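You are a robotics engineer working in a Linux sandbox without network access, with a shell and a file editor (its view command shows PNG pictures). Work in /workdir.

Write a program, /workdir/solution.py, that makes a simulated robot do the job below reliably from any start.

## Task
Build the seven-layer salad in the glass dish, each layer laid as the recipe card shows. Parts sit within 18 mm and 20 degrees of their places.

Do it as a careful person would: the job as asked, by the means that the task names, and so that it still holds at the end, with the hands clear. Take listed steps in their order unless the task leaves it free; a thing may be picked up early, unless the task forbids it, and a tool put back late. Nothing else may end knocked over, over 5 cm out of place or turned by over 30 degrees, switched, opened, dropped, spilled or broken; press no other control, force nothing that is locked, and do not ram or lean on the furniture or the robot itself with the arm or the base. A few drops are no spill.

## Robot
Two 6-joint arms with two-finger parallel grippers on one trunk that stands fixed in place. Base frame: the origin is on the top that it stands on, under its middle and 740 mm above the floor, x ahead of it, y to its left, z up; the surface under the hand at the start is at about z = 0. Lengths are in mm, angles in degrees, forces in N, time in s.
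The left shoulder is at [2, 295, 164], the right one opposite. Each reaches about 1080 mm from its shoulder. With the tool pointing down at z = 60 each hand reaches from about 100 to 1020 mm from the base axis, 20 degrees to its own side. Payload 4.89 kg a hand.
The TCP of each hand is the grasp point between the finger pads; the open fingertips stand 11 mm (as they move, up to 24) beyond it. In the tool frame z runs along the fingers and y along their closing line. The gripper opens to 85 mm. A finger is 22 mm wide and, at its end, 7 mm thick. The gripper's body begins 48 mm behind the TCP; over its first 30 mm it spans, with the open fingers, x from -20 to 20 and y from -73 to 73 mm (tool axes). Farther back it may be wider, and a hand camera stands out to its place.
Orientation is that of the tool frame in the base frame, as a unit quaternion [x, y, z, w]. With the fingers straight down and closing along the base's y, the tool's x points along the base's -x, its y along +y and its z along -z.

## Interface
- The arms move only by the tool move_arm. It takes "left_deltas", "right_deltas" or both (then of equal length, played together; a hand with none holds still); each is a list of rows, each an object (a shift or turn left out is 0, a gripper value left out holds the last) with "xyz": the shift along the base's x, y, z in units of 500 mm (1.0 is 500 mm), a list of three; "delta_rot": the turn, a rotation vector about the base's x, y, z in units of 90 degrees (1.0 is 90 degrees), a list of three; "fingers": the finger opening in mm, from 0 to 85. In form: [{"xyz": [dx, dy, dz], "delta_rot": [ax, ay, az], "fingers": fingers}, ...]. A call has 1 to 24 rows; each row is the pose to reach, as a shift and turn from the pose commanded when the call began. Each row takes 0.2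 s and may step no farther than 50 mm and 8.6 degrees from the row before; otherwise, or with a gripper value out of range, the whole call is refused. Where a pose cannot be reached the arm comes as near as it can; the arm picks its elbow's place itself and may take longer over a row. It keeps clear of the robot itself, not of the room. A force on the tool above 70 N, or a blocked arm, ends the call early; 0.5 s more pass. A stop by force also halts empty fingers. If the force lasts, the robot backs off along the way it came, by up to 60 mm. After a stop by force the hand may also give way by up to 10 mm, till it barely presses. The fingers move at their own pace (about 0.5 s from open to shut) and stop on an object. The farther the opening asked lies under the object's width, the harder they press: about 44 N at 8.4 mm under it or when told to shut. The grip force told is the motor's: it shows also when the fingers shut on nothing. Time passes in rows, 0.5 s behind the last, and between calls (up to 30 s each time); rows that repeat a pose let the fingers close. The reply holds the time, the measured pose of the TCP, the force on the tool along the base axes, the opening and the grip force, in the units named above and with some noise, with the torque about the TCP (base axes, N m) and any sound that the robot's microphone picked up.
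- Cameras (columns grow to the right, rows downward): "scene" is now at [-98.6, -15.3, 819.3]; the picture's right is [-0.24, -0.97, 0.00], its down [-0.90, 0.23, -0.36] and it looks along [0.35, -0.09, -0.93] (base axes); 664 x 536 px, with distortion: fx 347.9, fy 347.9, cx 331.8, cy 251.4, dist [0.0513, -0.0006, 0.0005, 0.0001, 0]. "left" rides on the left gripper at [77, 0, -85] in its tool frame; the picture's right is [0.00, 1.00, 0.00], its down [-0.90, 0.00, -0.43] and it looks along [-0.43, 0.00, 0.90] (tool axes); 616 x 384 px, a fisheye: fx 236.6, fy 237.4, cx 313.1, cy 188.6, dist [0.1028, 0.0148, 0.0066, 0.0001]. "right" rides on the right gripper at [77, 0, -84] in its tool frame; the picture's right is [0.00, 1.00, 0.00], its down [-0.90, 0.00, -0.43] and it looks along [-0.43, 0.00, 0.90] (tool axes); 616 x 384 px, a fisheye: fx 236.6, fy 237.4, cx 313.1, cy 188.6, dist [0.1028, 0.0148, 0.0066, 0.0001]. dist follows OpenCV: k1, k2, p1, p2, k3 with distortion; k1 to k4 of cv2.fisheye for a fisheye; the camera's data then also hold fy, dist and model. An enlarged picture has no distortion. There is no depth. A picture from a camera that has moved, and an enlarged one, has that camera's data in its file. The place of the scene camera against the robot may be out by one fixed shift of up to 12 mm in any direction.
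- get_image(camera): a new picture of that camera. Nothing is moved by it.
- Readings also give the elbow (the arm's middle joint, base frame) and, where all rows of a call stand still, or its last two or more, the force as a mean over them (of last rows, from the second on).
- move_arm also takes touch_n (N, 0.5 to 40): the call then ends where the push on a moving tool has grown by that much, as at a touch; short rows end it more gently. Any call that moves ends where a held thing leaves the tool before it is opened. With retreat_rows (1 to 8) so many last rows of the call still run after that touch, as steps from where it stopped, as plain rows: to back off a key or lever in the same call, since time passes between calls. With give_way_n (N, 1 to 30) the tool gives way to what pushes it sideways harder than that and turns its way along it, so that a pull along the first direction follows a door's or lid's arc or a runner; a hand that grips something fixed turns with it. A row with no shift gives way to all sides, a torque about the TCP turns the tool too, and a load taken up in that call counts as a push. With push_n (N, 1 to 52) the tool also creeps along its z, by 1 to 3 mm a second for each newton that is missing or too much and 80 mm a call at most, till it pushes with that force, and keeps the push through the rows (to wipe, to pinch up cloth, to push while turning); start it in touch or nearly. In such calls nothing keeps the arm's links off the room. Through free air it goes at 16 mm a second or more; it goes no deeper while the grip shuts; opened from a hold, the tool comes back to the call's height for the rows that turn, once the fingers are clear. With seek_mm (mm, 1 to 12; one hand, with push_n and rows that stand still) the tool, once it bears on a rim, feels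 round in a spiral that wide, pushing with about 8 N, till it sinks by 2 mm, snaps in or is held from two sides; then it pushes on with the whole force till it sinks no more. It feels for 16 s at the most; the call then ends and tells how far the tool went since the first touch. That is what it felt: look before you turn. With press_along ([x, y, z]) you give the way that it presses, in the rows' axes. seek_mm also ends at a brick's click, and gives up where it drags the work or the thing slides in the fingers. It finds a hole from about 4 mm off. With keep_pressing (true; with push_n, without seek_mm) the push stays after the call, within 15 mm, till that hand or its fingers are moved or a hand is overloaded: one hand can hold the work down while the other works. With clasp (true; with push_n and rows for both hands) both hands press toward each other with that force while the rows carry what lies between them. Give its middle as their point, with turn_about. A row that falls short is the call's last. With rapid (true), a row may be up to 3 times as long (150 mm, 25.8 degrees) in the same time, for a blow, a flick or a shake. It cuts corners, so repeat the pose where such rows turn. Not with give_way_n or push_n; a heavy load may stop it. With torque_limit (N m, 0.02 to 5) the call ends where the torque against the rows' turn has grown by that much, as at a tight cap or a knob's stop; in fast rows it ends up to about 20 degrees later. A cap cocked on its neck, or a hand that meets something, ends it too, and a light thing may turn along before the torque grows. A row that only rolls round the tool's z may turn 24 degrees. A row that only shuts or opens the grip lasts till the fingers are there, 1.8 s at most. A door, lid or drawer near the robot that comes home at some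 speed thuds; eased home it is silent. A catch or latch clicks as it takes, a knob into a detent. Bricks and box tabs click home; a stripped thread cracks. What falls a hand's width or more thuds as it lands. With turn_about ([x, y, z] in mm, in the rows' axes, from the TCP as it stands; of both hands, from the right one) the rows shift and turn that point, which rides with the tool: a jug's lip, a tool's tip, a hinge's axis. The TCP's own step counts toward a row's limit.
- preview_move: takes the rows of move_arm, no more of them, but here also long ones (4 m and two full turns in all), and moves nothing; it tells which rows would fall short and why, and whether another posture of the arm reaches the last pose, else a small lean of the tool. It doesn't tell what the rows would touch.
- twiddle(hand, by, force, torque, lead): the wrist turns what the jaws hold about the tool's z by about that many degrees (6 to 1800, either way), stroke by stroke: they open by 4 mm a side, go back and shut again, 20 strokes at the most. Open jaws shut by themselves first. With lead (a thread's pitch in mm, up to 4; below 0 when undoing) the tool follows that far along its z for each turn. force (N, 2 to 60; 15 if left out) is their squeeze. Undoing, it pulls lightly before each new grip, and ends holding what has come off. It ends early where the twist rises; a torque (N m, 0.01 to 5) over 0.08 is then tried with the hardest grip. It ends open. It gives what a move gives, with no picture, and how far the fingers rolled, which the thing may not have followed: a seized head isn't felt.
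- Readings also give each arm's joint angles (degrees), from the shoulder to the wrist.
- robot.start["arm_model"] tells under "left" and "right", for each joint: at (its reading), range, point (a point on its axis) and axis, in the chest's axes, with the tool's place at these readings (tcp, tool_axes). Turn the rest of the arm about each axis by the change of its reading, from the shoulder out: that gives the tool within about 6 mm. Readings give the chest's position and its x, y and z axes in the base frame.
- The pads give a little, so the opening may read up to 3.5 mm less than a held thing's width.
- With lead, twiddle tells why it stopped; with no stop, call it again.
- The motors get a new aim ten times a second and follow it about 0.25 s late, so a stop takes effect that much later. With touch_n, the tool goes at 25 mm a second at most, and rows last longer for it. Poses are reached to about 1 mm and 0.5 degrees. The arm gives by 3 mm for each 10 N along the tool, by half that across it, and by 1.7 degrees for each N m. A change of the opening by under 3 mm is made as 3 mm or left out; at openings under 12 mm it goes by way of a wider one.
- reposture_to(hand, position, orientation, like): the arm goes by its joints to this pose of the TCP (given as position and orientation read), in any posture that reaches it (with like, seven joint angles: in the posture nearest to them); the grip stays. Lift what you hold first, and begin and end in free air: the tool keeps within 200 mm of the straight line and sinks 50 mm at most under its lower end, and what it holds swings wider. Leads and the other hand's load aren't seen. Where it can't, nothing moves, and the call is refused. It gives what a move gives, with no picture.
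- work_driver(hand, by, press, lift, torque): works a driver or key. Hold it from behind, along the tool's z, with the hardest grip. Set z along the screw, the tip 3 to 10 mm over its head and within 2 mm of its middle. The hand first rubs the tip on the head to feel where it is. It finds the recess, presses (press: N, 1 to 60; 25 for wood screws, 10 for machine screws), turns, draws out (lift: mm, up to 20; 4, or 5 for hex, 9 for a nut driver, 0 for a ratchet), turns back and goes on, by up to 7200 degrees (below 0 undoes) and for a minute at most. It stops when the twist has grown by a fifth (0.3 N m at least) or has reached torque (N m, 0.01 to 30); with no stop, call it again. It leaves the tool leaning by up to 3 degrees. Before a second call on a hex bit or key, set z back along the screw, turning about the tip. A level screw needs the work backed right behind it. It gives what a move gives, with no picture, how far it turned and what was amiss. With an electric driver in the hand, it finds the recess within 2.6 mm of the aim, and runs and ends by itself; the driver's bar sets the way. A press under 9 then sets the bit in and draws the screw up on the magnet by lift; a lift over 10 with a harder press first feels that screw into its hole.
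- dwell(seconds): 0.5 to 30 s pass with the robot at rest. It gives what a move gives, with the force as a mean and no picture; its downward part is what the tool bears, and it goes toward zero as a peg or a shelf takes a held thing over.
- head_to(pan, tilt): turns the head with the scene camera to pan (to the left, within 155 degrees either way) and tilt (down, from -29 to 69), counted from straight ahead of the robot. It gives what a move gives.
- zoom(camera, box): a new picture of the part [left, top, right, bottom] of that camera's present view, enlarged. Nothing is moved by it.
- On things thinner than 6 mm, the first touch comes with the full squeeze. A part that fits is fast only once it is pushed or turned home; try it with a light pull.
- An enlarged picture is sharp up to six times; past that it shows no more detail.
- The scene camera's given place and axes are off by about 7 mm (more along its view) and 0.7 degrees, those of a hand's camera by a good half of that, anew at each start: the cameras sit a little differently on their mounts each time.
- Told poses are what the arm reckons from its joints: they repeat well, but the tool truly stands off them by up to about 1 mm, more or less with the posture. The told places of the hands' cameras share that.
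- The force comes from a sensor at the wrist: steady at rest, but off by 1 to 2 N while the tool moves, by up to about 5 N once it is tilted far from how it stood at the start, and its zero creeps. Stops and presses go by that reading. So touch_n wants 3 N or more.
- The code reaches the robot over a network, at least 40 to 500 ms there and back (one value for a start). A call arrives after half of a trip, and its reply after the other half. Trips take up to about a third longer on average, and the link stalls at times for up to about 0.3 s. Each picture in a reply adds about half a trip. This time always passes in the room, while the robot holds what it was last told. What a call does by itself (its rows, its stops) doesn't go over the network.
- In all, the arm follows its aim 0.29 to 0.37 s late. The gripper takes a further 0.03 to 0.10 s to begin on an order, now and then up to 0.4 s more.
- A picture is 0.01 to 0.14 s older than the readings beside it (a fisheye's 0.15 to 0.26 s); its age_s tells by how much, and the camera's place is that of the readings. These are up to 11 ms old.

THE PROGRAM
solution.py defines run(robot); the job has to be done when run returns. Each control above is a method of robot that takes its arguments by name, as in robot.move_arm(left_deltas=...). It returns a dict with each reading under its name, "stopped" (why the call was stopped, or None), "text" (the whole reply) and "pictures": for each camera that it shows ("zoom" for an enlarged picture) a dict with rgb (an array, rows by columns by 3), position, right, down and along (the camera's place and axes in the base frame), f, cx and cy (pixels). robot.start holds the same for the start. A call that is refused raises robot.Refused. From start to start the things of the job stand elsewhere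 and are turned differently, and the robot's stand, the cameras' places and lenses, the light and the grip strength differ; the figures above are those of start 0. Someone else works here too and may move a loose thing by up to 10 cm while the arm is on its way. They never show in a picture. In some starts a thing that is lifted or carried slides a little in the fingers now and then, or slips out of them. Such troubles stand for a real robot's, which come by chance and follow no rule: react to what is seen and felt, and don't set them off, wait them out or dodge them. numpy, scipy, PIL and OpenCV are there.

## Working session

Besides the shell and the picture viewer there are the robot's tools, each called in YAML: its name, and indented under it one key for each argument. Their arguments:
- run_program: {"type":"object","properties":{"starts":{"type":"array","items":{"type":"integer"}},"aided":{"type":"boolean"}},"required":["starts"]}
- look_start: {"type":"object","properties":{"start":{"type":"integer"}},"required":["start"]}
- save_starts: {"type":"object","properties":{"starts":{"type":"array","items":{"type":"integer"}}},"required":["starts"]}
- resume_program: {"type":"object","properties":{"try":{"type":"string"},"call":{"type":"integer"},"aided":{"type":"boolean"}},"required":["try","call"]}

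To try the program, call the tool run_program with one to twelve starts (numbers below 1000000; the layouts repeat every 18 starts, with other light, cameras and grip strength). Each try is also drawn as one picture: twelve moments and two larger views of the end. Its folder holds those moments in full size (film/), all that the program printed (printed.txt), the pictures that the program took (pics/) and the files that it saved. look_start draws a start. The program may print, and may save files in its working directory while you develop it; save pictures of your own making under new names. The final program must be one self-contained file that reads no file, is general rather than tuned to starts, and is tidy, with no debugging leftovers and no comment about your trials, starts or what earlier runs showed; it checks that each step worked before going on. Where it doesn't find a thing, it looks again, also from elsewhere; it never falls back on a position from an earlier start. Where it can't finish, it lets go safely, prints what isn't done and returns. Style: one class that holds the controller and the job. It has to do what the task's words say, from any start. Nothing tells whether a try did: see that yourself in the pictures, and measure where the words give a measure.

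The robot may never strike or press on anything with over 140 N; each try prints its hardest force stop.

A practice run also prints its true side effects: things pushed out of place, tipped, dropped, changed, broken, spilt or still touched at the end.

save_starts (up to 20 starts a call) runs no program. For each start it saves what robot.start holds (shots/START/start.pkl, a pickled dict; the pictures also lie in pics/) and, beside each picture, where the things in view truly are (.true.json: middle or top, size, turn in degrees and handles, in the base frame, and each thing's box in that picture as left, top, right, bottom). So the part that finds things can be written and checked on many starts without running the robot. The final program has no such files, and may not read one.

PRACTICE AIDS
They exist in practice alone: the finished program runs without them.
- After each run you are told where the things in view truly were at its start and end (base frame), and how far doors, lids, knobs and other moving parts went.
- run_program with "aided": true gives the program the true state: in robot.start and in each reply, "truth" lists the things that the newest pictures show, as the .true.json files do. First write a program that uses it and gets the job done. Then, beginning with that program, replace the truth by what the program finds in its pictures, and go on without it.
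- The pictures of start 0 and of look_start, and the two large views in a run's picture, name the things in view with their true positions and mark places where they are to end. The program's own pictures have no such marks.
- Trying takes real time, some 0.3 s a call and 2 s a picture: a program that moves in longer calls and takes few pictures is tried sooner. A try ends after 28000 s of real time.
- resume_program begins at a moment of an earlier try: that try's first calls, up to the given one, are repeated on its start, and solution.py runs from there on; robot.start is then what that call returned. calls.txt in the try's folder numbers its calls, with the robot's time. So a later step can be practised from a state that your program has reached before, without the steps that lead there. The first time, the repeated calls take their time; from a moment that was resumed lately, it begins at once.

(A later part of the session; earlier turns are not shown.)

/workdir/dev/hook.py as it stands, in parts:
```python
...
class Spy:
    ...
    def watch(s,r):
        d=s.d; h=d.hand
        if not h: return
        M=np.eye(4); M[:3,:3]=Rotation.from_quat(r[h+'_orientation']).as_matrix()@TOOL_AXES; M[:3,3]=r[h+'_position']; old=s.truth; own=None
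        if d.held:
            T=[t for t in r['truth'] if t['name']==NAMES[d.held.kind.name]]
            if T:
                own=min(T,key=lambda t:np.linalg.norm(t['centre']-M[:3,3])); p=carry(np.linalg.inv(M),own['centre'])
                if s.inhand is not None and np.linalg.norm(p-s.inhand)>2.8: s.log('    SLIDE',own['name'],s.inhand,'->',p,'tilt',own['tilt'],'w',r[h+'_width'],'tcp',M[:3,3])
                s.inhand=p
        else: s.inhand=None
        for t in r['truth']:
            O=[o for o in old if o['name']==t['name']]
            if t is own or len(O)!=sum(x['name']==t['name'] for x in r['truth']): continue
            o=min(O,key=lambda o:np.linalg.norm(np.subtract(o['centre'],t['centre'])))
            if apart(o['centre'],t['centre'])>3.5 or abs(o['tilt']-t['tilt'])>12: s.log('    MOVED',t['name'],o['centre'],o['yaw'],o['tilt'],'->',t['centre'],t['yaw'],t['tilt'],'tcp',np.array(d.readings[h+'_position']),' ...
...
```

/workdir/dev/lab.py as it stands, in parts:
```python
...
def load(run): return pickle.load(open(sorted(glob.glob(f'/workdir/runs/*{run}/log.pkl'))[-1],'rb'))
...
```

run_program:
  starts: [1009,1010,1012,1015]
  aided: true

```text
start 1009: the program ran to its end; ended at 981 s after 663 calls; force stops 0; side effects: salad cheddar1 broken; picture: runs/011_start1009/film.png
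truly, at the start (base frame, mm): glass dish middle [230.0, 125.0, 40.0], turned -29.0 degrees; iceberg slab middle [405.0, 488.0, 21.0], turned 85.0 degrees; cauliflower slice middle [368.0, 291.0, 18.0], turned -98.0 degrees; cauliflower slice middle [304.0, 387.0, 18.0], turned 90.0 degrees; onion slice middle [395.0, -123.0, 17.0], turned -36.0 degrees; onion slice middle [264.0, -47.0, 17.0], turned -106.0 degrees; celery stick middle [306.0, 507.0, 18.0], turned -84.0 degrees; celery stick middle [242.0, 453.0, 18.0], turned -84.0 degrees; pea pod middle [299.0, -116.0, 18.0], turned -73.0 degrees; pea pod middle [243.0, -146.0, 18.0], turned -179.0 degrees; pea pod middle [245.0, -248.0, 18.0], turned -80.0 degrees; cheddar slice middle [359.0, -227.0, 16.0], turned -171.0 degrees; bacon rasher middle [318.0, -303.0, 12.0], turned 172.0 degrees; bacon rasher middle [162.0, 287.0, 13.0], turned 5.0 degrees; recipe card middle [569.0, 130.0, 133.0], turned -96.0 degrees; prep board middle [291.0, 416.0, 6.0], turned -85.0 degrees
truly, at the end (base frame, mm): glass dish middle [230.0, 125.0, 40.0], turned -29.0 degrees; iceberg slab middle [230.0, 125.0, 16.0], turned 150.0 degrees; cauliflower slice middle [198.0, 143.0, 32.0], turned -31.0 degrees; cauliflower slice middle [261.0, 107.0, 32.0], turned -31.0 degrees; onion slice middle [260.0, 108.0, 42.0], turned -65.0 degrees; onion slice middle [199.0, 143.0, 42.0], turned -136.0 degrees; celery stick middle [222.0, 110.0, 53.0], turned -30.0 degrees; celery stick middle [239.0, 141.0, 53.0], turned -29.0 degrees; pea pod middle [193.0, 144.0, 64.0], turned -29.0 degrees; pea pod middle [266.0, 103.0, 64.0], turned 151.0 degrees; pea pod middle [231.0, 125.0, 64.0], turned -30.0 degrees; cheddar slice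 middle [362.0, -239.0, 16.0], turned -169.0 degrees; bacon rasher middle [316.0, -308.0, 4.0], turned 178.0 degrees; bacon rasher middle [162.0, 287.0, 13.0], turned 5.0 degrees
Setback: the fingers missed the lettuce.
Setback: the fingers missed the lettuce.
Setback: the fingers missed the cheddar.
Setback: the fingers missed the cheddar.
Setback: the fingers missed the cheddar.
Setback: the fingers missed the cheddar.
Setback: the fingers missed the cheddar.
Setback: the fingers missed the cheddar.
Setback: the fingers missed the cheddar.
Setback: the fingers missed the cheddar.
Setback: the fingers missed the cheddar.
Setback: the fingers missed the cheddar.
Setback: the fingers missed the cheddar.
Setback: the fingers missed the cheddar.
Setback: the fingers missed the cheddar.
Setback: the fingers missed the cheddar.
Setback: the fingers missed the cheddar.
Setback: the fingers missed the cheddar.
Not done: the cheddar layer and those above it.

start 1010: the program ran to its end; ended at 989 s after 704 calls; force stops 0; side effects: none; picture: runs/011_start1010/film.png
truly, at the start (base frame, mm): glass dish middle [342.0, 22.0, 40.0], turned -177.0 degrees; iceberg slab middle [431.0, 341.0, 22.0], turned 51.0 degrees; cauliflower slice middle [383.0, 153.0, 18.0], turned -34.0 degrees; cauliflower slice middle [246.0, 135.0, 18.0], turned 13.0 degrees; onion slice middle [402.0, -127.0, 17.0], turned -160.0 degrees; onion slice middle [309.0, -136.0, 17.0], turned -21.0 degrees; celery stick middle [324.0, 314.0, 18.0], turned -90.0 degrees; celery stick middle [269.0, 306.0, 18.0], turned -88.0 degrees; pea pod middle [238.0, -250.0, 18.0], turned -92.0 degrees; pea pod middle [242.0, -304.0, 18.0], turned -84.0 degrees; pea pod middle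 [246.0, -358.0, 18.0], turned -76.0 degrees; cheddar slice middle [432.0, -281.0, 15.0], turned -76.0 degrees; bacon rasher middle [332.0, -403.0, 15.0], turned -87.0 degrees; bacon rasher middle [101.0, 133.0, 4.0], turned -149.0 degrees; recipe card middle [587.0, -10.0, 133.0], turned -90.0 degrees; prep board middle [316.0, 265.0, 6.0], turned -89.0 degrees
truly, at the end (base frame, mm): glass dish middle [343.0, 20.0, 40.0], turned -176.0 degrees; iceberg slab middle [343.0, 20.0, 16.0], turned 3.0 degrees; cauliflower slice middle [307.0, 18.0, 32.0], turned 2.0 degrees; cauliflower slice middle [379.0, 22.0, 32.0], turned 3.0 degrees; onion slice middle [379.0, 22.0, 42.0], turned -156.0 degrees; onion slice middle [307.0, 18.0, 42.0], turned -17.0 degrees; celery stick middle [344.0, 1.0, 53.0], turned -176.0 degrees; celery stick middle [343.0, 38.0, 53.0], turned -176.0 degrees; pea pod middle [300.0, 19.0, 64.0], turned -176.0 degrees; pea pod middle [385.0, 24.0, 64.0], turned 4.0 degrees; pea pod middle [343.0, 20.0, 64.0], turned 4.0 degrees; cheddar slice middle [452.0, -278.0, 10.0], turned -86.0 degrees; bacon rasher middle [331.0, -403.0, 15.0], turned -87.0 degrees; bacon rasher middle [101.0, 133.0, 4.0], turned -149.0 degrees
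Setback: a finger met something beside the cauliflower.
Setback: a finger met something beside the cauliflower.
Setback: the fingers missed the cheddar.
Setback: the fingers missed the cheddar.
Setback: the fingers missed the cheddar.
Setback: the fingers missed the cheddar.
Setback: the fingers missed the cheddar.
Setback: the fingers missed the cheddar.
Setback: the fingers missed the cheddar.
Setback: the fingers missed the cheddar.
Setback: the fingers missed the cheddar.
Setback: the fingers missed the cheddar.
Setback: the fingers missed the cheddar.
Setback: the fingers missed the cheddar.
Setback: the fingers missed the cheddar.
Setback: the fingers missed the cheddar.
Setback: the fingers missed the cheddar.
Setback: the fingers missed the cheddar.
Not done: the cheddar layer and those above it.

start 1012: the program ran to its end; ended at 975 s after 711 calls; force stops 0; side effects: none; picture: runs/011_start1012/film.png
truly, at the start (base frame, mm): glass dish middle [174.0, -84.0, 40.0], turned 1.0 degrees; iceberg slab middle [356.0, 306.0, 21.0], turned 147.0 degrees; cauliflower slice middle [313.0, 80.0, 18.0], turned 156.0 degrees; cauliflower slice middle [198.0, 82.0, 18.0], turned -52.0 degrees; onion slice middle [373.0, -252.0, 17.0], turned -122.0 degrees; onion slice middle [246.0, -215.0, 13.0], turned -18.0 degrees; celery stick middle [253.0, 235.0, 18.0], turned -81.0 degrees; celery stick middle [200.0, 220.0, 18.0], turned -79.0 degrees; pea pod middle [191.0, -349.0, 18.0], turned -97.0 degrees; pea pod middle [218.0, -429.0, 18.0], turned 20.0 degrees; pea pod middle [238.0, -505.0, 18.0], turned 62.0 degrees; cheddar slice middle [352.0, -377.0, 16.0], turned -118.0 degrees; bacon rasher middle [269.0, -410.0, 16.0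], turned -90.0 degrees; bacon rasher middle [76.0, 209.0, 4.0], turned 110.0 degrees; recipe card middle [537.0, -70.0, 133.0], turned -86.0 degrees
truly, at the end (base frame, mm): glass dish middle [174.0, -84.0, 40.0], turned 1.0 degrees; iceberg slab middle [174.0, -84.0, 16.0], turned 180.0 degrees; cauliflower slice middle [139.0, -84.0, 32.0], turned -1.0 degrees; cauliflower slice middle [210.0, -83.0, 32.0], turned -1.0 degrees; onion slice middle [208.0, -83.0, 42.0], turned -121.0 degrees; onion slice middle [137.0, -85.0, 42.0], turned -8.0 degrees; celery stick middle [176.0, -102.0, 53.0], turned 1.0 degrees; celery stick middle [174.0, -67.0, 53.0], turned 0.0 degrees; pea pod middle [132.0, -87.0, 64.0], turned -178.0 degrees; pea pod middle [215.0, -81.0, 64.0], turned 2.0 degrees; pea pod middle [173.0, -84.0, 64.0], turned 1.0 degrees; cheddar slice middle [350.0, -376.0, 16.0], turned -122.0 degrees; bacon rasher middle [269.0, -410.0, 16.0], turned -90.0 degrees; bacon rasher middle [76.0, 209.0, 4.0], turned 110.0 degrees
Setback: the lettuce is no longer where it was seen.
Setback: the fingers missed the cheddar.
Setback: the fingers missed the cheddar.
Setback: the fingers missed the cheddar.
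Setback: the fingers missed the cheddar.
Setback: the fingers missed the cheddar.
Setback: the fingers missed the cheddar.
Setback: the fingers missed the cheddar.
Setback: the fingers missed the cheddar.
Setback: the fingers missed the cheddar.
Setback: the fingers missed the cheddar.
Setback: the fingers missed the cheddar.
Setback: the fingers missed the cheddar.
Setback: the fingers missed the cheddar.
Setback: the fingers missed the cheddar.
Setback: the fingers missed the cheddar.
Setback: the fingers missed the cheddar.
Not done: the cheddar layer and those above it.

start 1015: the program ran to its end; ended at 1144 s after 715 calls; force stops 0; side effects: none; picture: runs/011_start1015/film.png
truly, at the start (base frame, mm): glass dish middle [259.0, -26.0, 40.0], turned -10.0 degrees; iceberg slab middle [427.0, 229.0, 22.0], turned -67.0 degrees; cauliflower slice middle [414.0, 93.0, 18.0], turned 77.0 degrees; cauliflower slice middle [285.0, 136.0, 18.0], turned 10.0 degrees; onion slice middle [399.0, -187.0, 17.0], turned 141.0 degrees; onion slice middle [225.0, -207.0, 17.0], turned 97.0 degrees; celery stick middle [338.0, 257.0, 18.0], turned -91.0 degrees; celery stick middle [270.0, 333.0, 18.0], turned -107.0 degrees; pea pod middle [246.0, -296.0, 18.0], turned -96.0 degrees; pea pod middle [263.0, -347.0, 18.0], turned -76.0 degrees; pea pod middle [322.0, -231.0, 18.0], turned 179.0 degrees; cheddar slice middle [399.0, -355.0, 16.0], turned -91.0 degrees; bacon rasher middle [272.0, -460.0, 12.0], turned 7.0 degrees; bacon rasher middle [177.0, 287.0, 11.0], turned 45.0 degrees; recipe card middle [594.0, -45.0, 133.0], turned -90.0 degrees; prep board middle [319.0, -310.0, 6.0], turned -90.0 degrees
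truly, at the end (base frame, mm): glass dish middle [259.0, -26.0, 40.0], turned -10.0 degrees; iceberg slab middle [259.0, -27.0, 16.0], turned -10.0 degrees; cauliflower slice middle [295.0, -32.0, 32.0], turned -11.0 degrees; cauliflower slice middle [224.0, -21.0, 32.0], turned -11.0 degrees; onion slice middle [294.0, -33.0, 42.0], turned 131.0 degrees; onion slice middle [222.0, -20.0, 42.0], turned 87.0 degrees; celery stick middle [256.0, -44.0, 53.0], turned -10.0 degrees; celery stick middle [260.0, -7.0, 53.0], turned 170.0 degrees; pea pod middle [299.0, -33.0, 64.0], turned -10.0 degrees; pea pod middle [258.0, -27.0, 64.0], turned -10.0 degrees; pea pod middle [217.0, -19.0, 64.0], turned 171.0 degrees; cheddar slice middle [402.0, -355.0, 16.0], turned -90.0 degrees; bacon rasher middle [272.0, -460.0, 12.0], turned 7.0 degrees; bacon rasher middle [177.0, 287.0, 11.0], turned 45.0 degrees
Setback: the fingers missed the cauliflower.
Setback: the celery slipped out.
Setback: the celery slipped out.
Setback: the fingers missed the cheddar.
Setback: the fingers missed the cheddar.
Setback: the fingers missed the cheddar.
Setback: the fingers missed the cheddar.
Setback: the fingers missed the cheddar.
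Setback: the fingers missed the cheddar.
Setback: the fingers missed the cheddar.
Setback: the fingers missed the cheddar.
Setback: the fingers missed the cheddar.
Setback: the fingers missed the cheddar.
Setback: the fingers missed the cheddar.
Setback: the fingers missed the cheddar.
Setback: the fingers missed the cheddar.
Setback: the fingers missed the cheddar.
Setback: the fingers missed the cheddar.
Setback: the fingers missed the cheddar.
Not done: the cheddar layer and those above it.
```

```bash
cd /workdir; for s in 1009 1010 1012 1015; do echo "--- $s"; grep -n "" runs/011_start$s/trace.txt | grep -B5 -A1 "SETBACK" | cut -d: -f2- | cut -c1-210 | awk '/ched/{c++} c<=4' | head -42; done
```

```text
--- 1009
  30    52   inspect True at [405.  487.6  22.   84.    0.    0. ] ERR [ 0.  -0.4  1. ] yaw -1.0 tilt 0/18
  31    52   plan [405.  487.6  43.1 -96.   -0.   -0. ] hold [  0.   -0.  -21.1 180.    0.   -0. ] open 77 0.1s
  35    62     MOVED iceberg slab [405.0, 488.0, 21.0] 85.0 18 -> [409.0, 488.0, 20.0] 85.0 17 tcp [404.8 487.8  42.9] -> [405.2 487.9  44.5]
  36    62   fingers 48.2-> 48.8 1.6 [-0.2, -0.7, 5.3] z 44.5
  37    64   fingers 77.2-> 76.8 0.0 [0.3, -0.5, 0.5] z 44.7
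  37    64   SETBACK RuntimeError('the fingers missed the lettuce')
  38    66 == lettuce left [405.  487.6  22.   84.    0.    0. ]
  44    71   inspect True at [409.  487.7  19.5  85.8   3.3  -7.3] ERR [-0.   0.7 -0.5] yaw 0.8 tilt 8/16
  45    71   plan [406.4 489.   40.4 -94.2  -3.3   7.3] hold [ -0.   -0.  -21.1 180.    0.    0. ] open 77 0.1s
  49    80     MOVED iceberg slab [409.0, 487.0, 20.0] 85.0 16 -> [415.0, 487.0, 18.0] 87.0 15 tcp [406.4 489.3  40.5] -> [406.5 489.3  41. ]
  50    80   fingers 48.2-> 48.3 0.7 [0.0, -0.1, 1.4] z 41.0
  51    82   fingers 77.2-> 77.3 0.0 [0.1, -0.3, 0.0] z 39.8
  51    82   SETBACK RuntimeError('the fingers missed the lettuce')
  52    84 == lettuce left [409.  487.7  19.5  85.8   3.3  -7.3]
--
 405   572     MOVED prep board [291.0, 416.0, 6.0] -85.0 0 -> [318.0, -154.0, 6.0] -90.0 0 tcp [248.1 157.5 185.3] -> [ 392.  -272.8  134.3]
 410   574   inspect True at [ 358.8 -227.5   16.     9.3    0.    -0. ] ERR [-0.2 -0.5  0. ] yaw 0.3 tilt 0/0
 411   574   plan [ 358.8 -227.5   33.8    9.3    0.    -0. ] hold [  0.    0.  -17.8  -0.    0.    0. ] open 76 0.1s
 416   585   fingers 47.0-> 48.1 3.7 [-0.1, 0.7, 3.2] z 34.9
 417   587   fingers 76.0-> 75.9 0.1 [-0.2, 0.4, 0.2] z 34.1
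 417   587   SETBACK RuntimeError('the fingers missed the cheddar')
 422   601 == cheddar right [ 358.8 -227.5   16.     9.3    0.    -0. ]
 428   606   inspect True at [ 359.9 -227.3   16.     9.3    0.     0. ] ERR [ 0.9 -0.3  0. ] yaw 0.3 tilt 0/0
 429   606   plan [ 359.9 -227.3   33.8    9.3    0.     0. ] hold [  0.   -0.  -17.8  -0.    0.    0. ] open 76 0.1s
 434   616   fingers 47.0-> 48.8 3.7 [-0.3, -0.1, 3.2] z 34.8
 435   618   fingers 76.0-> 76.8 0.0 [0.0, 0.1, 0.7] z 33.7
 435   618   SETBACK RuntimeError('the fingers missed the cheddar')
 436   620 == cheddar right [ 359.9 -227.3   16.     9.3    0.     0. ]
 442   625   inspect True at [ 359.7 -227.5   16.     8.9    0.     0. ] ERR [0.7 0.5 0. ] yaw -0.1 tilt 0/0
 443   625   plan [ 359.7 -227.5   33.8    8.9    0.     0. ] hold [  0.   -0.  -17.8  -0.    0.    0. ] open 76 0.1s
 448   635     move: stopped in row 2 (right hand): the held thing left the tool; the commanded pose is now the measured one [] {'left_contact_force': [0.2, -0.1, 0.3], 'right_contact_force': [0.0, 0.2, 0.4]}
 448   635   fingers 47.0-> 48.3 3.7 [0.0, 0.2, 0.4] z 33.5
 449   637   fingers 76.0-> 76.8 0.0 [0.1, 0.2, 0.3] z 33.6
--- 1010
 106   142   laid [-36.3  -0.5  -1.4]  ERR [-0.   0.1  0. ] yaw -0.3 tilt 0/0
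 106   142 == cauliflower right [250.1 131.5  15.   13.7   0.1  -1.1]
 112   147   inspect True at [246.2 134.8  18.   12.3  -0.    0. ] ERR [ 0.2 -0.2  0. ] yaw -0.7 tilt 0/0
 113   147   plan [ 246.2  134.8   35.6 -167.7    0.    -0. ] hold [ -0.    0.  -17.6 180.    0.   -0. ] open 60 0.1s
 117   153     move: stopped in row 7 (right hand): the force on the tool changed by as much as was asked; the commanded pose now lies on the row's line, as far along as the tool got [] {'left_contact_force': [
 117   153   SETBACK RuntimeError('a finger met something beside the cauliflower')
 119   161     MOVED prep board [316.0, 265.0, 6.0] -89.0 0 -> [312.0, -259.0, 6.0] -86.0 0 tcp [246.7 134.3 128.3] -> [  79.9 -163.8  299.6]
 122   168 == cauliflower left [246.2 134.8  18.   12.3  -0.    0. ]
 128   173   inspect True at [246.  134.8  18.   13.4  -0.    0. ] ERR [-0.  -0.2  0. ] yaw 0.4 tilt 0/0
 129   173   plan [246.4 134.9  36.2  13.4 -12.    0. ] hold [ -4.2   0.  -17.7   0.   12.   -0. ] open 66 0.1s
 132   178     move: stopped in row 8 (left hand): the force on the tool changed by as much as was asked; the commanded pose now lies on the row's line, as far along as the tool got [] {'left_contact_force': [0
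 132   178   SETBACK RuntimeError('a finger met something beside the cauliflower')
 133   180 == cauliflower left [246.  134.8  18.   13.4  -0.    0. ]
--
 418   534     MOVED prep board [316.0, 265.0, 6.0] -89.0 0 -> [312.0, -259.0, 6.0] -86.0 0 tcp [348.6  69.3 135.4] -> [ 378.8 -262.4  134.1]
 423   536   inspect True at [ 432.8 -280.7   14.8  -76.5    3.1  -17.2] ERR [ 0.8 -0.7 -0.2] yaw -0.5 tilt 17/17
 424   536   plan [ 438.1 -280.4   31.8  103.5   -3.1   17.2] hold [   0.    -0.   -17.8 -180.     0.    -0. ] open 76 0.1s
 429   544   fingers 47.0-> 48.8 3.5 [1.6, -1.6, 2.8] z 31.9
 430   546   fingers 76.0-> 76.8 0.3 [0.8, -1.7, 1.1] z 31.9
 430   546   SETBACK RuntimeError('the fingers missed the cheddar')
 435   559 == cheddar left [ 432.8 -280.7   14.8  -76.5    3.1  -17.2]
 436   563     MOVED prep board [316.0, 265.0, 6.0] -89.0 0 -> [312.0, -259.0, 6.0] -86.0 0 tcp [200.3 170.4 299.7] -> [ 389.1 -317.4  134.8]
 441   565   inspect True at [ 433.2 -280.9   15.2  -77.2    2.9  -18.4] ERR [ 0.2 -0.9  0.2] yaw -0.2 tilt 19/17
 442   565   plan [ 438.9 -280.5   32.1  -77.2    2.9  -18.4] hold [  0.   -0.  -17.8  -0.    0.   -0. ] open 76 0.1s
 447   574   fingers 47.0-> 48.8 3.0 [0.3, 0.1, 2.6] z 33.3
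 448   575   fingers 76.0-> 76.0 0.0 [-0.7, 0.2, 0.4] z 32.3
 448   575   SETBACK RuntimeError('the fingers missed the cheddar')
 453   589 == cheddar right [ 433.2 -280.9   15.2  -77.2    2.9  -18.4]
 459   594   inspect True at [ 433.3 -280.7   14.7  -77.5    2.8  -17.6] ERR [ 0.3 -0.7 -0.3] yaw -0.5 tilt 18/17
 460   594   plan [ 438.7 -280.4   31.7  102.5   -2.8   17.6] hold [   0.    -0.   -17.8 -180.    -0.    -0. ] open 76 0.1s
 465   603   fingers 47.0-> 45.6 18.1 [1.0, -1.7, 4.7] z 32.2
 466   605   fingers 76.0-> 76.3 0.1 [0.6, -1.7, 1.7] z 31.7
--- 1012
  24    42 calib left [ 4.3 -3.7  0.5 -0.3  0.1 -0.6] shift [-2.8 -0.5] white [ 17.2 -30.1   0. ] at [174.3 -83.8  40.    1.4   0.    0. ] ERR [0.3 0.2 0. ] yaw 0.4 tilt 0/0
  24    42 == lettuce left [354.6 300.5  19.  -33.8   6.2  -7.5]
  30    49   inspect True at [356.2 306.5  21.  -33.    7.7  -7.1] ERR [0.2 0.5 0. ] yaw 0.0 tilt 10/10
  31    49   plan [359.9 307.2  41.7 -33.    7.7  -7.1] hold [ -0.    0.  -21.1   0.    0.   -0. ] open 77 0.1s
  31    51     MOVED iceberg slab [356.0, 306.0, 21.0] 147.0 10 -> [449.0, 286.0, 10.0] 146.0 0 tcp [404.3 335.2 135.3] -> [368.4 308.6  85.7]
  33    51   SETBACK RuntimeError('the lettuce is no longer where it was seen')
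  50    77 calib right [-0.3  4.3 -2.9  0.3  0.6 -0.3] shift [-2.8 -0.5] white [ 11.6 -28.2   0. ] at [174.  -84.2  40.    0.4   0.    0. ] ERR [ 0.  -0.2  0. ] yaw -0.6 tilt 0/0
--
 424   513 == cheddar right [ 352.5 -377.5   16.    62.     0.     0. ]
 430   518   inspect True at [ 351.4 -377.2   16.    61.2    0.    -0. ] ERR [-0.6 -0.2  0. ] yaw -0.8 tilt 0/0
 431   518   plan [ 351.4 -377.2   33.8 -118.8   -0.     0. ] hold [  0.   -0.  -17.8 180.    0.    0. ] open 76 0.1s
 436   527   fingers 47.0-> 48.8 4.0 [0.6, -0.7, 2.6] z 34.4
 437   529   fingers 76.0-> 76.5 0.1 [-0.1, -0.2, 0.3] z 33.2
 437   529   SETBACK RuntimeError('the fingers missed the cheddar')
 442   544 == cheddar left [ 351.4 -377.2   16.    61.2    0.    -0. ]
 443   548     MOVED prep board [253.0, 186.0, 6.0] -80.0 0 -> [264.0, -365.0, 6.0] -91.0 0 tcp [199.8 169.8 299.4] -> [ 406.9 -379.5  135. ]
 448   550   inspect True at [ 351.3 -377.2   16.    61.7    0.     0. ] ERR [ 0.3 -0.2  0. ] yaw 0.7 tilt 0/0
 449   550   plan [ 351.3 -377.2   33.8   61.7    0.     0. ] hold [ -0.    0.  -17.8  -0.    0.    0. ] open 76 0.1s
 454   559   fingers 47.0-> 48.8 3.1 [0.0, 0.3, 2.9] z 34.4
 455   560   fingers 76.0-> 76.5 0.1 [-0.2, 0.3, 0.4] z 33.2
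 455   560   SETBACK RuntimeError('the fingers missed the cheddar')
 457   568     MOVED prep board [264.0, -365.0, 6.0] -91.0 0 -> [253.0, 186.0, 6.0] -80.0 0 tcp [ 351.3 -377.2  128.5] -> [-84.5 181.  298.8]
--- 1015
  90   134   inspect True at [412.5  92.8  18.   77.3  -0.   -0. ] ERR [-1.5 -0.2  0. ] yaw 0.3 tilt 0/0
  91   134   plan [412.5  92.8  35.6  77.3  -0.   -0. ] hold [  0.   -0.  -17.6   0.    0.    0. ] open 74 0.1s
  93   140     MOVED cauliflower slice [414.0, 93.0, 18.0] 77.0 0 -> [329.0, 128.0, 18.0] 75.0 0 tcp [412.4  92.8  81.2] -> [412.3  92.8  47.4]
  96   143   fingers 45.5-> 45.9 0.0 [-0.9, -0.7, 0.6] z 35.7
  97   145   fingers 74.5-> 75.3 0.1 [-0.6, -0.6, 0.7] z 35.7
  97   145   SETBACK RuntimeError('the fingers missed the cauliflower')
 114   175 calib right [ 0.1  0.1  2.1  0.2  0.1 -0.2] shift [  1.1 -10.4] white [ 14.4 -24.9   0. ] at [259.3 -26.1  40.   -9.8   0.    0. ] ERR [ 0.3 -0.1  0. ] yaw 0.2 tilt 0/0
--
 237   347   plan [338.7 257.8  39.4 -91.5   0.    0. ] hold [ -0.    0.  -21.4   0.    0.   -0. ] open 40 0.2s
 242   357   fingers 11.5-> 19.2 17.1 [-0.1, -0.5, 0.8] z 39.3
 245   360   held [ -0.    0.  -21.4   0.    0.   -0. ] sup 0.66 w 19.2 f 17.8  ERR [-0.2  0.6 -0.1] yaw -0.5 tilt 0/1
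 247   363     SLIDE celery stick [  0.6   0.2 -21.3] -> [ -46.6   31.6 -135. ] tilt 0 w 10.8 tcp [322.4 150.7 152.9]
 248   363     move: stopped in row 4 (right hand): the held thing left the tool; the commanded pose is now the measured one [] {'left_contact_force': [-0.4, 0.3, -0.1], 'right_contact_force': [0.0, -0.6, -0.3]
 248   363   SETBACK RuntimeError('the celery slipped out')
 252   376 == celery left [322.4 150.7  18.  -61.4   0.    0. ]
--
 287   430     MOVED prep board [319.0, -310.0, 6.0] -90.0 0 -> [329.0, 209.0, 6.0] -90.0 0 tcp [ 200.  -170.1  299.8] -> [325.2 342.1 135.2]
 292   432   inspect True at [270.5 335.2  18.   73.5  -0.   -0. ] ERR [0.5 2.2 0. ] yaw 0.5 tilt 0/0
 293   432   plan [270.5 335.2  39.4  73.5  -0.   -0. ] hold [  0.    0.  -21.4  -0.    0.    0. ] open 40 0.2s
 298   442   fingers 11.5-> 19.2 18.5 [0.0, 0.0, -0.3] z 39.3
 299   444     move: stopped in row 3 (right hand): the held thing left the tool; the commanded pose is now the measured one [] {'left_contact_force': [-0.3, -0.1, -0.4], 'right_contact_force': [-0.5, 0.2, -0.9
 299   444   SETBACK RuntimeError('the celery slipped out')
 300   446 == celery right [270.3 335.6  18.   73.7   0.    0. ]
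--
 428   633 == cheddar right [ 399.3 -356.9   16.   -91.2    0.     0. ]
 434   639   inspect True at [ 399.2 -354.9   16.   -91.     0.     0. ] ERR [0.2 0.1 0. ] yaw -0.0 tilt 0/0
 435   639   plan [ 399.2 -354.9   33.8   89.    -0.    -0. ] hold [  0.    0.  -17.8 180.    0.    0. ] open 76 0.1s
 440   648   fingers 47.0-> 48.3 3.5 [0.5, -0.2, 2.3] z 34.4
 441   650   fingers 76.0-> 76.4 0.1 [0.0, -0.3, -0.2] z 34.1
 441   650   SETBACK RuntimeError('the fingers missed the cheddar')
 446   664 == cheddar left [ 399.2 -354.9   16.   -91.     0.     0. ]
 447   668     MOVED prep board [329.0, 209.0, 6.0] -90.0 0 -> [319.0, -310.0, 6.0] -90.0 0 tcp [199.8 170.  299.6] -> [ 349.3 -378.7  134.8]
 452   671   inspect True at [ 398.8 -354.9   16.   -91.     0.    -0. ] ERR [-0.2  0.1  0. ] yaw 0.0 tilt 0/0
 453   671   plan [ 398.8 -354.9   33.8  -91.     0.    -0. ] hold [  0.    0.  -17.8  -0.    0.   -0. ] open 76 0.1s
 458   681   fingers 47.0-> 48.9 3.9 [-1.3, 0.3, 2.5] z 34.9
 459   682   fingers 76.0-> 76.4 0.0 [-1.8, 0.1, 0.2] z 33.6
 459   682   SETBACK RuntimeError('the fingers missed the cheddar')
```

```bash
cd /workdir && grep -H "MOVED\|SLIDE\|sound" runs/011_*/trace.txt | grep -v cheddar | cut -c15-240 | sed 's/\/trace.txt//' | head -50
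```

```text
1009:   1     4     MOVED prep board [291.0, 416.0, 6.0] -85.0 0 -> [318.0, -154.0, 6.0] -90.0 0 tcp [559.5 -43.7 336. ] -> [ 380.1 -279.5  329.7]
1009:  13    34     MOVED prep board [291.0, 416.0, 6.0] -85.0 0 -> [318.0, -154.0, 6.0] -90.0 0 tcp [199.7 169.8 300.3] -> [243.5 126.9 180.3]
1009:  22    45     MOVED prep board [318.0, -154.0, 6.0] -90.0 0 -> [291.0, 416.0, 6.0] -85.0 0 tcp [206.4  94.  175.9] -> [244.2 128.4 179.7]
1009:  35    62     MOVED iceberg slab [405.0, 488.0, 21.0] 85.0 18 -> [409.0, 488.0, 20.0] 85.0 17 tcp [404.8 487.8  42.9] -> [405.2 487.9  44.5]
1009:  49    80     MOVED iceberg slab [409.0, 487.0, 20.0] 85.0 16 -> [415.0, 487.0, 18.0] 87.0 15 tcp [406.4 489.3  40.5] -> [406.5 489.3  41. ]
1009:  69   107     MOVED prep board [291.0, 416.0, 6.0] -85.0 0 -> [318.0, -154.0, 6.0] -90.0 0 tcp [420.5 487.7 135.3] -> [262.4 107.  184.9]
1009:  83   127     MOVED prep board [318.0, -154.0, 6.0] -90.0 0 -> [291.0, 416.0, 6.0] -85.0 0 tcp [262.5 107.2 184.8] -> [323.8 272.7 134.6]
1009:  99   148     MOVED prep board [291.0, 416.0, 6.0] -85.0 0 -> [318.0, -154.0, 6.0] -90.0 0 tcp [368.6 290.8 134.9] -> [262.1 106.5 185.3]
1009: 119   181     MOVED prep board [318.0, -154.0, 6.0] -90.0 0 -> [291.0, 416.0, 6.0] -85.0 0 tcp [240.4 115.  180.5] -> [274.4 136.7 171.8]
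1009: 125   189     MOVED prep board [291.0, 416.0, 6.0] -85.0 0 -> [318.0, -154.0, 6.0] -90.0 0 tcp [263.2 131.6 176.2] -> [241.4 113.7 179.7]
1009: 128   193     MOVED prep board [318.0, -154.0, 6.0] -90.0 0 -> [291.0, 416.0, 6.0] -85.0 0 tcp [241.4 113.7 179.7] -> [352.4 411.9 135.2]
1009: 144   215     MOVED prep board [291.0, 416.0, 6.0] -85.0 0 -> [318.0, -154.0, 6.0] -90.0 0 tcp [304.3 386.5 134.8] -> [262.7 107.8 184.9]
1009: 198   293     MOVED prep board [291.0, 416.0, 6.0] -85.0 0 -> [318.0, -154.0, 6.0] -90.0 0 tcp [243.3 172.3 135.2] -> [ 430.3 -171.7  134.7]
1009: 250   360     MOVED prep board [291.0, 416.0, 6.0] -85.0 0 -> [318.0, -154.0, 6.0] -90.0 0 tcp [306.3 507.1 134.6] -> [261.4 107.  184.6]
1009: 273   392     MOVED prep board [318.0, -154.0, 6.0] -90.0 0 -> [291.0, 416.0, 6.0] -85.0 0 tcp [ 199.3 -169.2  299.6] -> [269.2 431.  135. ]
1009: 289   414     MOVED prep board [291.0, 416.0, 6.0] -85.0 0 -> [318.0, -154.0, 6.0] -90.0 0 tcp [241.8 452.8 135.3] -> [262.6 107.1 184.7]
1009: 292   416     MOVED prep board [318.0, -154.0, 6.0] -90.0 0 -> [291.0, 416.0, 6.0] -85.0 0 tcp [262.6 107.1 184.7] -> [228.8 147.8 128.2]
1009: 297   424     MOVED prep board [291.0, 416.0, 6.0] -85.0 0 -> [318.0, -154.0, 6.0] -90.0 0 tcp [228.8 147.  128.2] -> [269.7 102.9 181.5]
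1009: 300   426     MOVED prep board [318.0, -154.0, 6.0] -90.0 0 -> [291.0, 416.0, 6.0] -85.0 0 tcp [269.7 102.9 181.5] -> [241.2 139.5 128.4]
1009: 308   439     MOVED prep board [291.0, 416.0, 6.0] -85.0 0 -> [318.0, -154.0, 6.0] -90.0 0 tcp [241.1 139.7 128. ] -> [268.2 104.6 182.5]
1009: 327   463     MOVED prep board [318.0, -154.0, 6.0] -90.0 0 -> [291.0, 416.0, 6.0] -85.0 0 tcp [ 301.1 -115.6  135.1] -> [248.4 157.8 184.9]
1009: 341   481     MOVED prep board [291.0, 416.0, 6.0] -85.0 0 -> [318.0, -154.0, 6.0] -90.0 0 tcp [249.1 157.3 184.6] -> [ 193.  -124.   135.2]
1009: 357   500     MOVED prep board [318.0, -154.0, 6.0] -90.0 0 -> [291.0, 416.0, 6.0] -85.0 0 tcp [ 242.9 -144.6  135.1] -> [248.2 157.9 184.9]
1009: 360   503     MOVED prep board [291.0, 416.0, 6.0] -85.0 0 -> [318.0, -154.0, 6.0] -90.0 0 tcp [248.2 157.9 184.9] -> [267.9 104.5 128.1]
1009: 368   515     MOVED prep board [318.0, -154.0, 6.0] -90.0 0 -> [291.0, 416.0, 6.0] -85.0 0 tcp [267.5 104.9 128.5] -> [247.8 156.8 185.1]
1009: 375   531     MOVED prep board [291.0, 416.0, 6.0] -85.0 0 -> [318.0, -154.0, 6.0] -90.0 0 tcp [199.7 170.  299.7] -> [ 285.6 -291.   134.9]
1009: 391   552     MOVED prep board [318.0, -154.0, 6.0] -90.0 0 -> [291.0, 416.0, 6.0] -85.0 0 tcp [ 244.3 -247.7  135.1] -> [249.  157.1 184.7]
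1009: 405   572     MOVED prep board [291.0, 416.0, 6.0] -85.0 0 -> [318.0, -154.0, 6.0] -90.0 0 tcp [248.1 157.5 185.3] -> [ 392.  -272.8  134.3]
1009: 455   654     MOVED prep board [291.0, 416.0, 6.0] -85.0 0 -> [318.0, -154.0, 6.0] -90.0 0 tcp [199.9 170.5 299.8] -> [ 392.3 -272.9  134.4]
1009: 519   755     MOVED prep board [291.0, 416.0, 6.0] -85.0 0 -> [318.0, -154.0, 6.0] -90.0 0 tcp [199.6 170.2 300. ] -> [ 392.  -268.8  135. ]
1009: 583   855     MOVED prep board [291.0, 416.0, 6.0] -85.0 0 -> [318.0, -154.0, 6.0] -90.0 0 tcp [200.1 170.7 300.2] -> [ 394.3 -275.   134.7]
1009: 625   919     MOVED bacon rasher [318.0, -303.0, 12.0] 173.0 27 -> [316.0, -308.0, 4.0] 178.0 0 tcp [ 362.3 -234.9   33.9] -> [ 362.1 -234.9   33.4]
1009: 647   956     MOVED prep board [291.0, 416.0, 6.0] -85.0 0 -> [319.0, -155.0, 6.0] -90.0 0 tcp [200.5 170.8 299.7] -> [ 394.6 -281.8  135.4]
1010:  59    93     MOVED prep board [312.0, -259.0, 6.0] -86.0 0 -> [316.0, 265.0, 6.0] -89.0 0 tcp [ 200.  -170.2  299.9] -> [352.7  10.9 180.5]
1010:  71   106     MOVED prep board [316.0, 265.0, 6.0] -89.0 0 -> [312.0, -259.0, 6.0] -86.0 0 tcp [353.    9.4 179.2] -> [320.  -30.5 135.4]
1010:  74   109     MOVED prep board [312.0, -259.0, 6.0] -86.0 0 -> [316.0, 265.0, 6.0] -89.0 0 tcp [320.  -30.5 135.4] -> [315.8  70.8 134.8]
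1010: 119   161     MOVED prep board [316.0, 265.0, 6.0] -89.0 0 -> [312.0, -259.0, 6.0] -86.0 0 tcp [246.7 134.3 128.3] -> [  79.9 -163.8  299.6]
1010: 164   214     MOVED prep board [316.0, 265.0, 6.0] -89.0 0 -> [312.0, -259.0, 6.0] -86.0 0 tcp [379.8  22.9 185.2] -> [ 340.6 -183.2  134. ]
1010: 180   232     MOVED prep board [312.0, -259.0, 6.0] -86.0 0 -> [316.0, 265.0, 6.0] -89.0 0 tcp [ 309.6 -136.3  135.9] -> [379.2  22.7 184.5]
1010: 201   262     MOVED prep board [312.0, -259.0, 6.0] -86.0 0 -> [316.0, 265.0, 6.0] -89.0 0 tcp [335.3 -30.3 135.1] -> [327.1  67.3 135.8]
1010: 204   264     MOVED prep board [316.0, 265.0, 6.0] -89.0 0 -> [312.0, -259.0, 6.0] -86.0 0 tcp [327.1  67.3 135.8] -> [ 429.1 -178.2  134.7]
1010: 220   281     MOVED prep board [312.0, -259.0, 6.0] -86.0 0 -> [316.0, 265.0, 6.0] -89.0 0 tcp [ 403.9 -127.9  134.9] -> [379.5  22.6 185.7]
1010: 238   309     MOVED prep board [316.0, 265.0, 6.0] -89.0 0 -> [312.0, -259.0, 6.0] -86.0 0 tcp [200.  170.9 300.8] -> [405.2 -28.5 135.1]
1010: 241   311     MOVED prep board [312.0, -259.0, 6.0] -86.0 0 -> [316.0, 265.0, 6.0] -89.0 0 tcp [405.2 -28.5 135.1] -> [400.   74.1 134.6]
1010: 244   313     MOVED prep board [316.0, 265.0, 6.0] -89.0 0 -> [312.0, -259.0, 6.0] -86.0 0 tcp [400.   74.1 134.6] -> [336.2 -30.6 135.1]
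1010: 247   315     MOVED prep board [312.0, -259.0, 6.0] -86.0 0 -> [316.0, 265.0, 6.0] -89.0 0 tcp [336.2 -30.6 135.1] -> [327.1  67.4 135. ]
1010: 269   340     MOVED prep board [316.0, 265.0, 6.0] -89.0 0 -> [312.0, -259.0, 6.0] -86.0 0 tcp [306.8  17.6 184.8] -> [343.5   1.8 128.3]
1010: 277   352     MOVED prep board [312.0, -259.0, 6.0] -86.0 0 -> [316.0, 265.0, 6.0] -89.0 0 tcp [343.4   1.7 127.4] -> [306.6  17.  185.8]
1010: 284   368     MOVED prep board [312.0, -259.0, 6.0] -86.0 0 -> [316.0, 265.0, 6.0] -89.0 0 tcp [ 200.  -169.7  300.2] -> [217.7 330.7 135.3]
1010: 318   414     MOVED prep board [316.0, 265.0, 6.0] -89.0 0 -> [312.0, -259.0, 6.0] -86.0 0 tcp [199.4 169.6 299.6] -> [ 269.1 -295.9  135.3]
```

```bash
cd /workdir && sed -i "s/if t is own or len(O)/if t is own or t['name']=='prep board' or len(O)/" dev/hook.py; for s in 1009 1010 1012 1015; do echo "--- $s"; awk '/== cheddar/{f=1} f' runs/011_start$s/trace.txt | grep "fingers 4\|left the tool\|MOVED ched\|sound" | cut -c1-125 ; done; python3 - <<'EOF'
import pickle
log=pickle.load(open('/workdir/runs/011_start1009/log.pkl','rb'))
print(log['calls'][415][2]['text']); print(log['calls'][415][1])
last=None
for i,(n,k,c) in enumerate(log['calls']):
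    t=[t for t in c.get('truth') or [] if 'ched' in t['name']]
    s=str([{a:b for a,b in x.items() if a not in('centre','yaw','box')} for x in t])
    if t and s!=last: print(i+1,s); last=s
EOF
```

```text
--- 1009
 416   585   fingers 47.0-> 48.1 3.7 [-0.1, 0.7, 3.2] z 34.9
 434   616   fingers 47.0-> 48.8 3.7 [-0.3, -0.1, 3.2] z 34.8
 448   635     move: stopped in row 2 (right hand): the held thing left the tool; the commanded pose is now the measured one 
 448   635   fingers 47.0-> 48.3 3.7 [0.0, 0.2, 0.4] z 33.5
 466   667   fingers 47.0-> 47.6 2.0 [-0.1, -0.4, 0.6] z 33.6
 480   686   fingers 47.0-> 47.1 3.2 [-0.2, -0.1, 2.9] z 34.3
 498   718   fingers 47.0-> 47.6 2.2 [1.0, 0.3, 1.2] z 33.8
 512   737     move: stopped in row 2 (right hand): the held thing left the tool; the commanded pose is now the measured one 
 512   737   fingers 47.0-> 48.1 2.2 [0.2, 0.5, -0.3] z 33.7
 530   768   fingers 47.0-> 48.1 1.9 [-0.3, 0.0, 1.7] z 34.3
 544   786   fingers 47.0-> 47.6 1.7 [-0.7, -0.3, 3.1] z 34.4
 562   818   fingers 47.0-> 47.6 1.1 [0.3, 0.0, 2.0] z 34.1
 576   836   fingers 47.0-> 46.7 2.0 [0.7, 0.2, 2.7] z 34.2
 594   869     move: stopped in row 2 (left hand): the held thing left the tool; the commanded pose is now the measured one [
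 594   869   fingers 47.0-> 47.6 1.7 [-0.8, -0.4, 1.6] z 34.1
 608   887   fingers 47.0-> 46.7 2.9 [-0.7, 0.5, 3.3] z 34.5
 626   919     move: stopped in row 2 (right hand): the held thing left the tool; the commanded pose is now the measured one 
 626   919   fingers 47.0-> 48.3 1.8 [1.5, 0.1, 1.0] z 33.4
 640   937     move: stopped in row 2 (right hand): the held thing left the tool; the commanded pose is now the measured one 
 640   937   fingers 47.0-> 47.6 1.7 [1.7, 0.2, 2.1] z 33.7
 658   969   fingers 47.0-> 47.6 1.5 [-0.4, -0.3, 1.3] z 33.9
--- 1010
 429   544   fingers 47.0-> 48.8 3.5 [1.6, -1.6, 2.8] z 31.9
 447   574   fingers 47.0-> 48.8 3.0 [0.3, 0.1, 2.6] z 33.3
 465   603   fingers 47.0-> 45.6 18.1 [1.0, -1.7, 4.7] z 32.2
 483   634   fingers 47.0-> 47.3 5.2 [-0.4, 0.1, 0.8] z 31.6
 501   664   fingers 47.0-> 48.5 2.1 [0.7, -1.3, 3.5] z 33.0
 501   665     MOVED cheddar slice [436.0, -280.0, 15.0] -79.0 21 -> [443.0, -277.0, 12.0] -86.0 17 tcp [ 436.6 -281.4   33. 
 519   692   fingers 47.0-> 47.9 1.0 [-1.4, -0.7, 3.5] z 32.4
 537   721   fingers 47.0-> 48.5 2.3 [-1.2, -0.6, 3.8] z 31.5
 555   749   fingers 47.0-> 47.9 2.0 [-0.6, 0.4, 2.8] z 32.1
 573   777   fingers 47.0-> 48.5 1.9 [0.9, -2.2, 2.2] z 31.4
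 590   806     MOVED cheddar slice [447.0, -277.0, 11.0] -86.0 15 -> [451.0, -278.0, 10.0] -86.0 14 tcp [ 450.8 -278.7   30.5
 591   806   fingers 47.0-> 47.9 2.1 [-0.3, -0.3, 3.9] z 31.9
 609   835   fingers 47.0-> 48.5 1.8 [0.6, -1.6, 2.7] z 30.7
 627   864   fingers 47.0-> 47.9 2.1 [-0.9, 0.0, 3.0] z 31.5
 645   892   fingers 47.0-> 48.5 2.1 [0.7, -1.7, 3.1] z 31.1
 663   920   fingers 47.0-> 47.9 2.5 [0.0, 0.4, 2.9] z 30.9
 681   949   fingers 47.0-> 48.5 2.2 [0.5, -1.4, 2.6] z 30.5
 698   978     MOVED cheddar slice [448.0, -278.0, 11.0] -87.0 15 -> [452.0, -278.0, 10.0] -86.0 14 tcp [ 450.9 -278.3   29.8
 699   978   fingers 47.0-> 47.9 2.0 [-0.4, -0.2, 3.8] z 31.6
--- 1012
 436   527   fingers 47.0-> 48.8 4.0 [0.6, -0.7, 2.6] z 34.4
 454   559   fingers 47.0-> 48.8 3.1 [0.0, 0.3, 2.9] z 34.4
 472   588   fingers 47.0-> 48.8 3.3 [-0.3, 0.1, 2.0] z 34.6
 490   617   fingers 47.0-> 48.8 4.2 [0.8, 0.3, 2.7] z 35.3
 508   646   fingers 47.0-> 48.8 4.0 [-1.0, -0.1, 2.9] z 34.6
 526   674   fingers 47.0-> 48.8 3.7 [0.0, 0.4, 2.8] z 35.4
 544   704   fingers 47.0-> 48.8 3.9 [0.0, 0.2, 3.0] z 34.7
 562   732   fingers 47.0-> 48.8 3.6 [-0.4, 0.8, 2.2] z 34.4
 580   761   fingers 47.0-> 48.8 3.9 [0.0, 0.3, 2.9] z 34.0
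 598   790   fingers 47.0-> 48.8 3.2 [0.0, 0.6, 2.1] z 35.1
 616   819   fingers 47.0-> 48.8 4.0 [-0.5, 0.2, 3.2] z 34.8
 634   848   fingers 47.0-> 48.8 3.3 [-0.5, 1.0, 3.0] z 34.6
 652   877   fingers 47.0-> 48.8 3.4 [0.2, 0.4, 2.8] z 34.7
 670   906   fingers 47.0-> 48.8 4.3 [-0.8, 0.1, 2.9] z 34.9
 688   934   fingers 47.0-> 48.8 3.7 [0.1, 0.5, 3.0] z 34.7
 706   963   fingers 47.0-> 48.8 3.8 [-0.3, 0.8, 2.8] z 34.7
--- 1015
 440   648   fingers 47.0-> 48.3 3.5 [0.5, -0.2, 2.3] z 34.4
 458   681   fingers 47.0-> 48.9 3.9 [-1.3, 0.3, 2.5] z 34.9
 476   713   fingers 47.0-> 48.9 3.9 [1.1, -0.3, 1.6] z 34.0
 494   745   fingers 47.0-> 48.9 4.1 [-0.9, 0.2, 2.0] z 35.0
 512   777   fingers 47.0-> 48.9 2.6 [0.4, -0.3, 2.0] z 35.1
 530   810   fingers 47.0-> 48.9 3.4 [-0.6, -1.1, 2.7] z 34.1
 548   842   fingers 47.0-> 48.9 3.6 [1.4, 0.2, 2.4] z 34.4
 566   874   fingers 47.0-> 48.9 3.2 [-1.6, -0.4, 2.1] z 34.8
 584   906   fingers 47.0-> 48.9 3.6 [0.6, 0.2, 2.6] z 34.2
 602   938   fingers 47.0-> 48.9 4.0 [-1.1, -0.2, 1.9] z 35.0
 620   970   fingers 47.0-> 48.9 3.2 [0.9, -0.1, 1.7] z 33.5
 638  1002   fingers 47.0-> 48.9 3.6 [-0.6, 0.2, 2.4] z 35.6
 656  1036   fingers 47.0-> 48.9 3.2 [0.7, 0.5, 2.1] z 33.9
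 674  1068   fingers 47.0-> 48.9 3.1 [-0.8, 0.2, 1.7] z 35.1
 692  1099   fingers 47.0-> 48.9 3.0 [1.4, 0.1, 1.3] z 34.8
 710  1132   fingers 47.0-> 48.9 2.7 [-0.3, -0.3, 2.3] z 35.2
time_s: 585.0
left_position: [359.1, -227.4, 34.9]
left_orientation: [-0.084, 0.996, 0.0, -0.003]
left_contact_force: [-0.1, 0.7, 3.2]
left_mean force: [-0.31, 0.42, 2.86]
left_wrist_torque: [-0.01, 0.02, -0.02]
left_width: 48.1
left_finger_force: 3.7
left_joint angles: [54.3, 39.8, 0.0, 83.2, 122.9, 89.7, 63.9]
left_elbow: [213.1, 195.1, 491.0]
right_position: [-419.5, -259.7, 299.9]
right_orientation: [0.954, -0.299, 0.001, 0.003]
right_contact_force: [-0.3, 0.5, -0.1]
right_mean force: [-0.39, 0.29, -0.03]
right_wrist_torque: [-0.06, -0.05, 0.01]
right_width: 20.0
right_finger_force: 0.0
right_joint angles: [146.0, -0.2, 0.0, 97.0, 96.6, 89.7, 0.8]
right_elbow: [57.2, -425.7, 589.0]
left joints allow a turn about the tool's z of: [230.0, -110.0]
chest position: [0.0, 0.0, 163.8]
chest axes: [[1.0, 0.0, 0.0], [0.0, 1.0, 0.0], [0.0, 0.0, 1.0]]
head pan, tilt: [10.3, 63.1]
{'left_deltas': [{'xyz': [0.0, 0.0, 0.0], 'delta_rot': [0.0, 0.0, 0.0], 'fingers': 47.0}, {'xyz': [0.0, 0.0, 0.0], 'delta_rot': [0.0, 0.0, 0.0], 'fingers': 47.0}]}
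1 [{'name': 'cheddar slice', 'size': [120.0, 56.0, 8.0], 'tilt': 0, 'foot_top_z': [12.0, 20.0]}]
```

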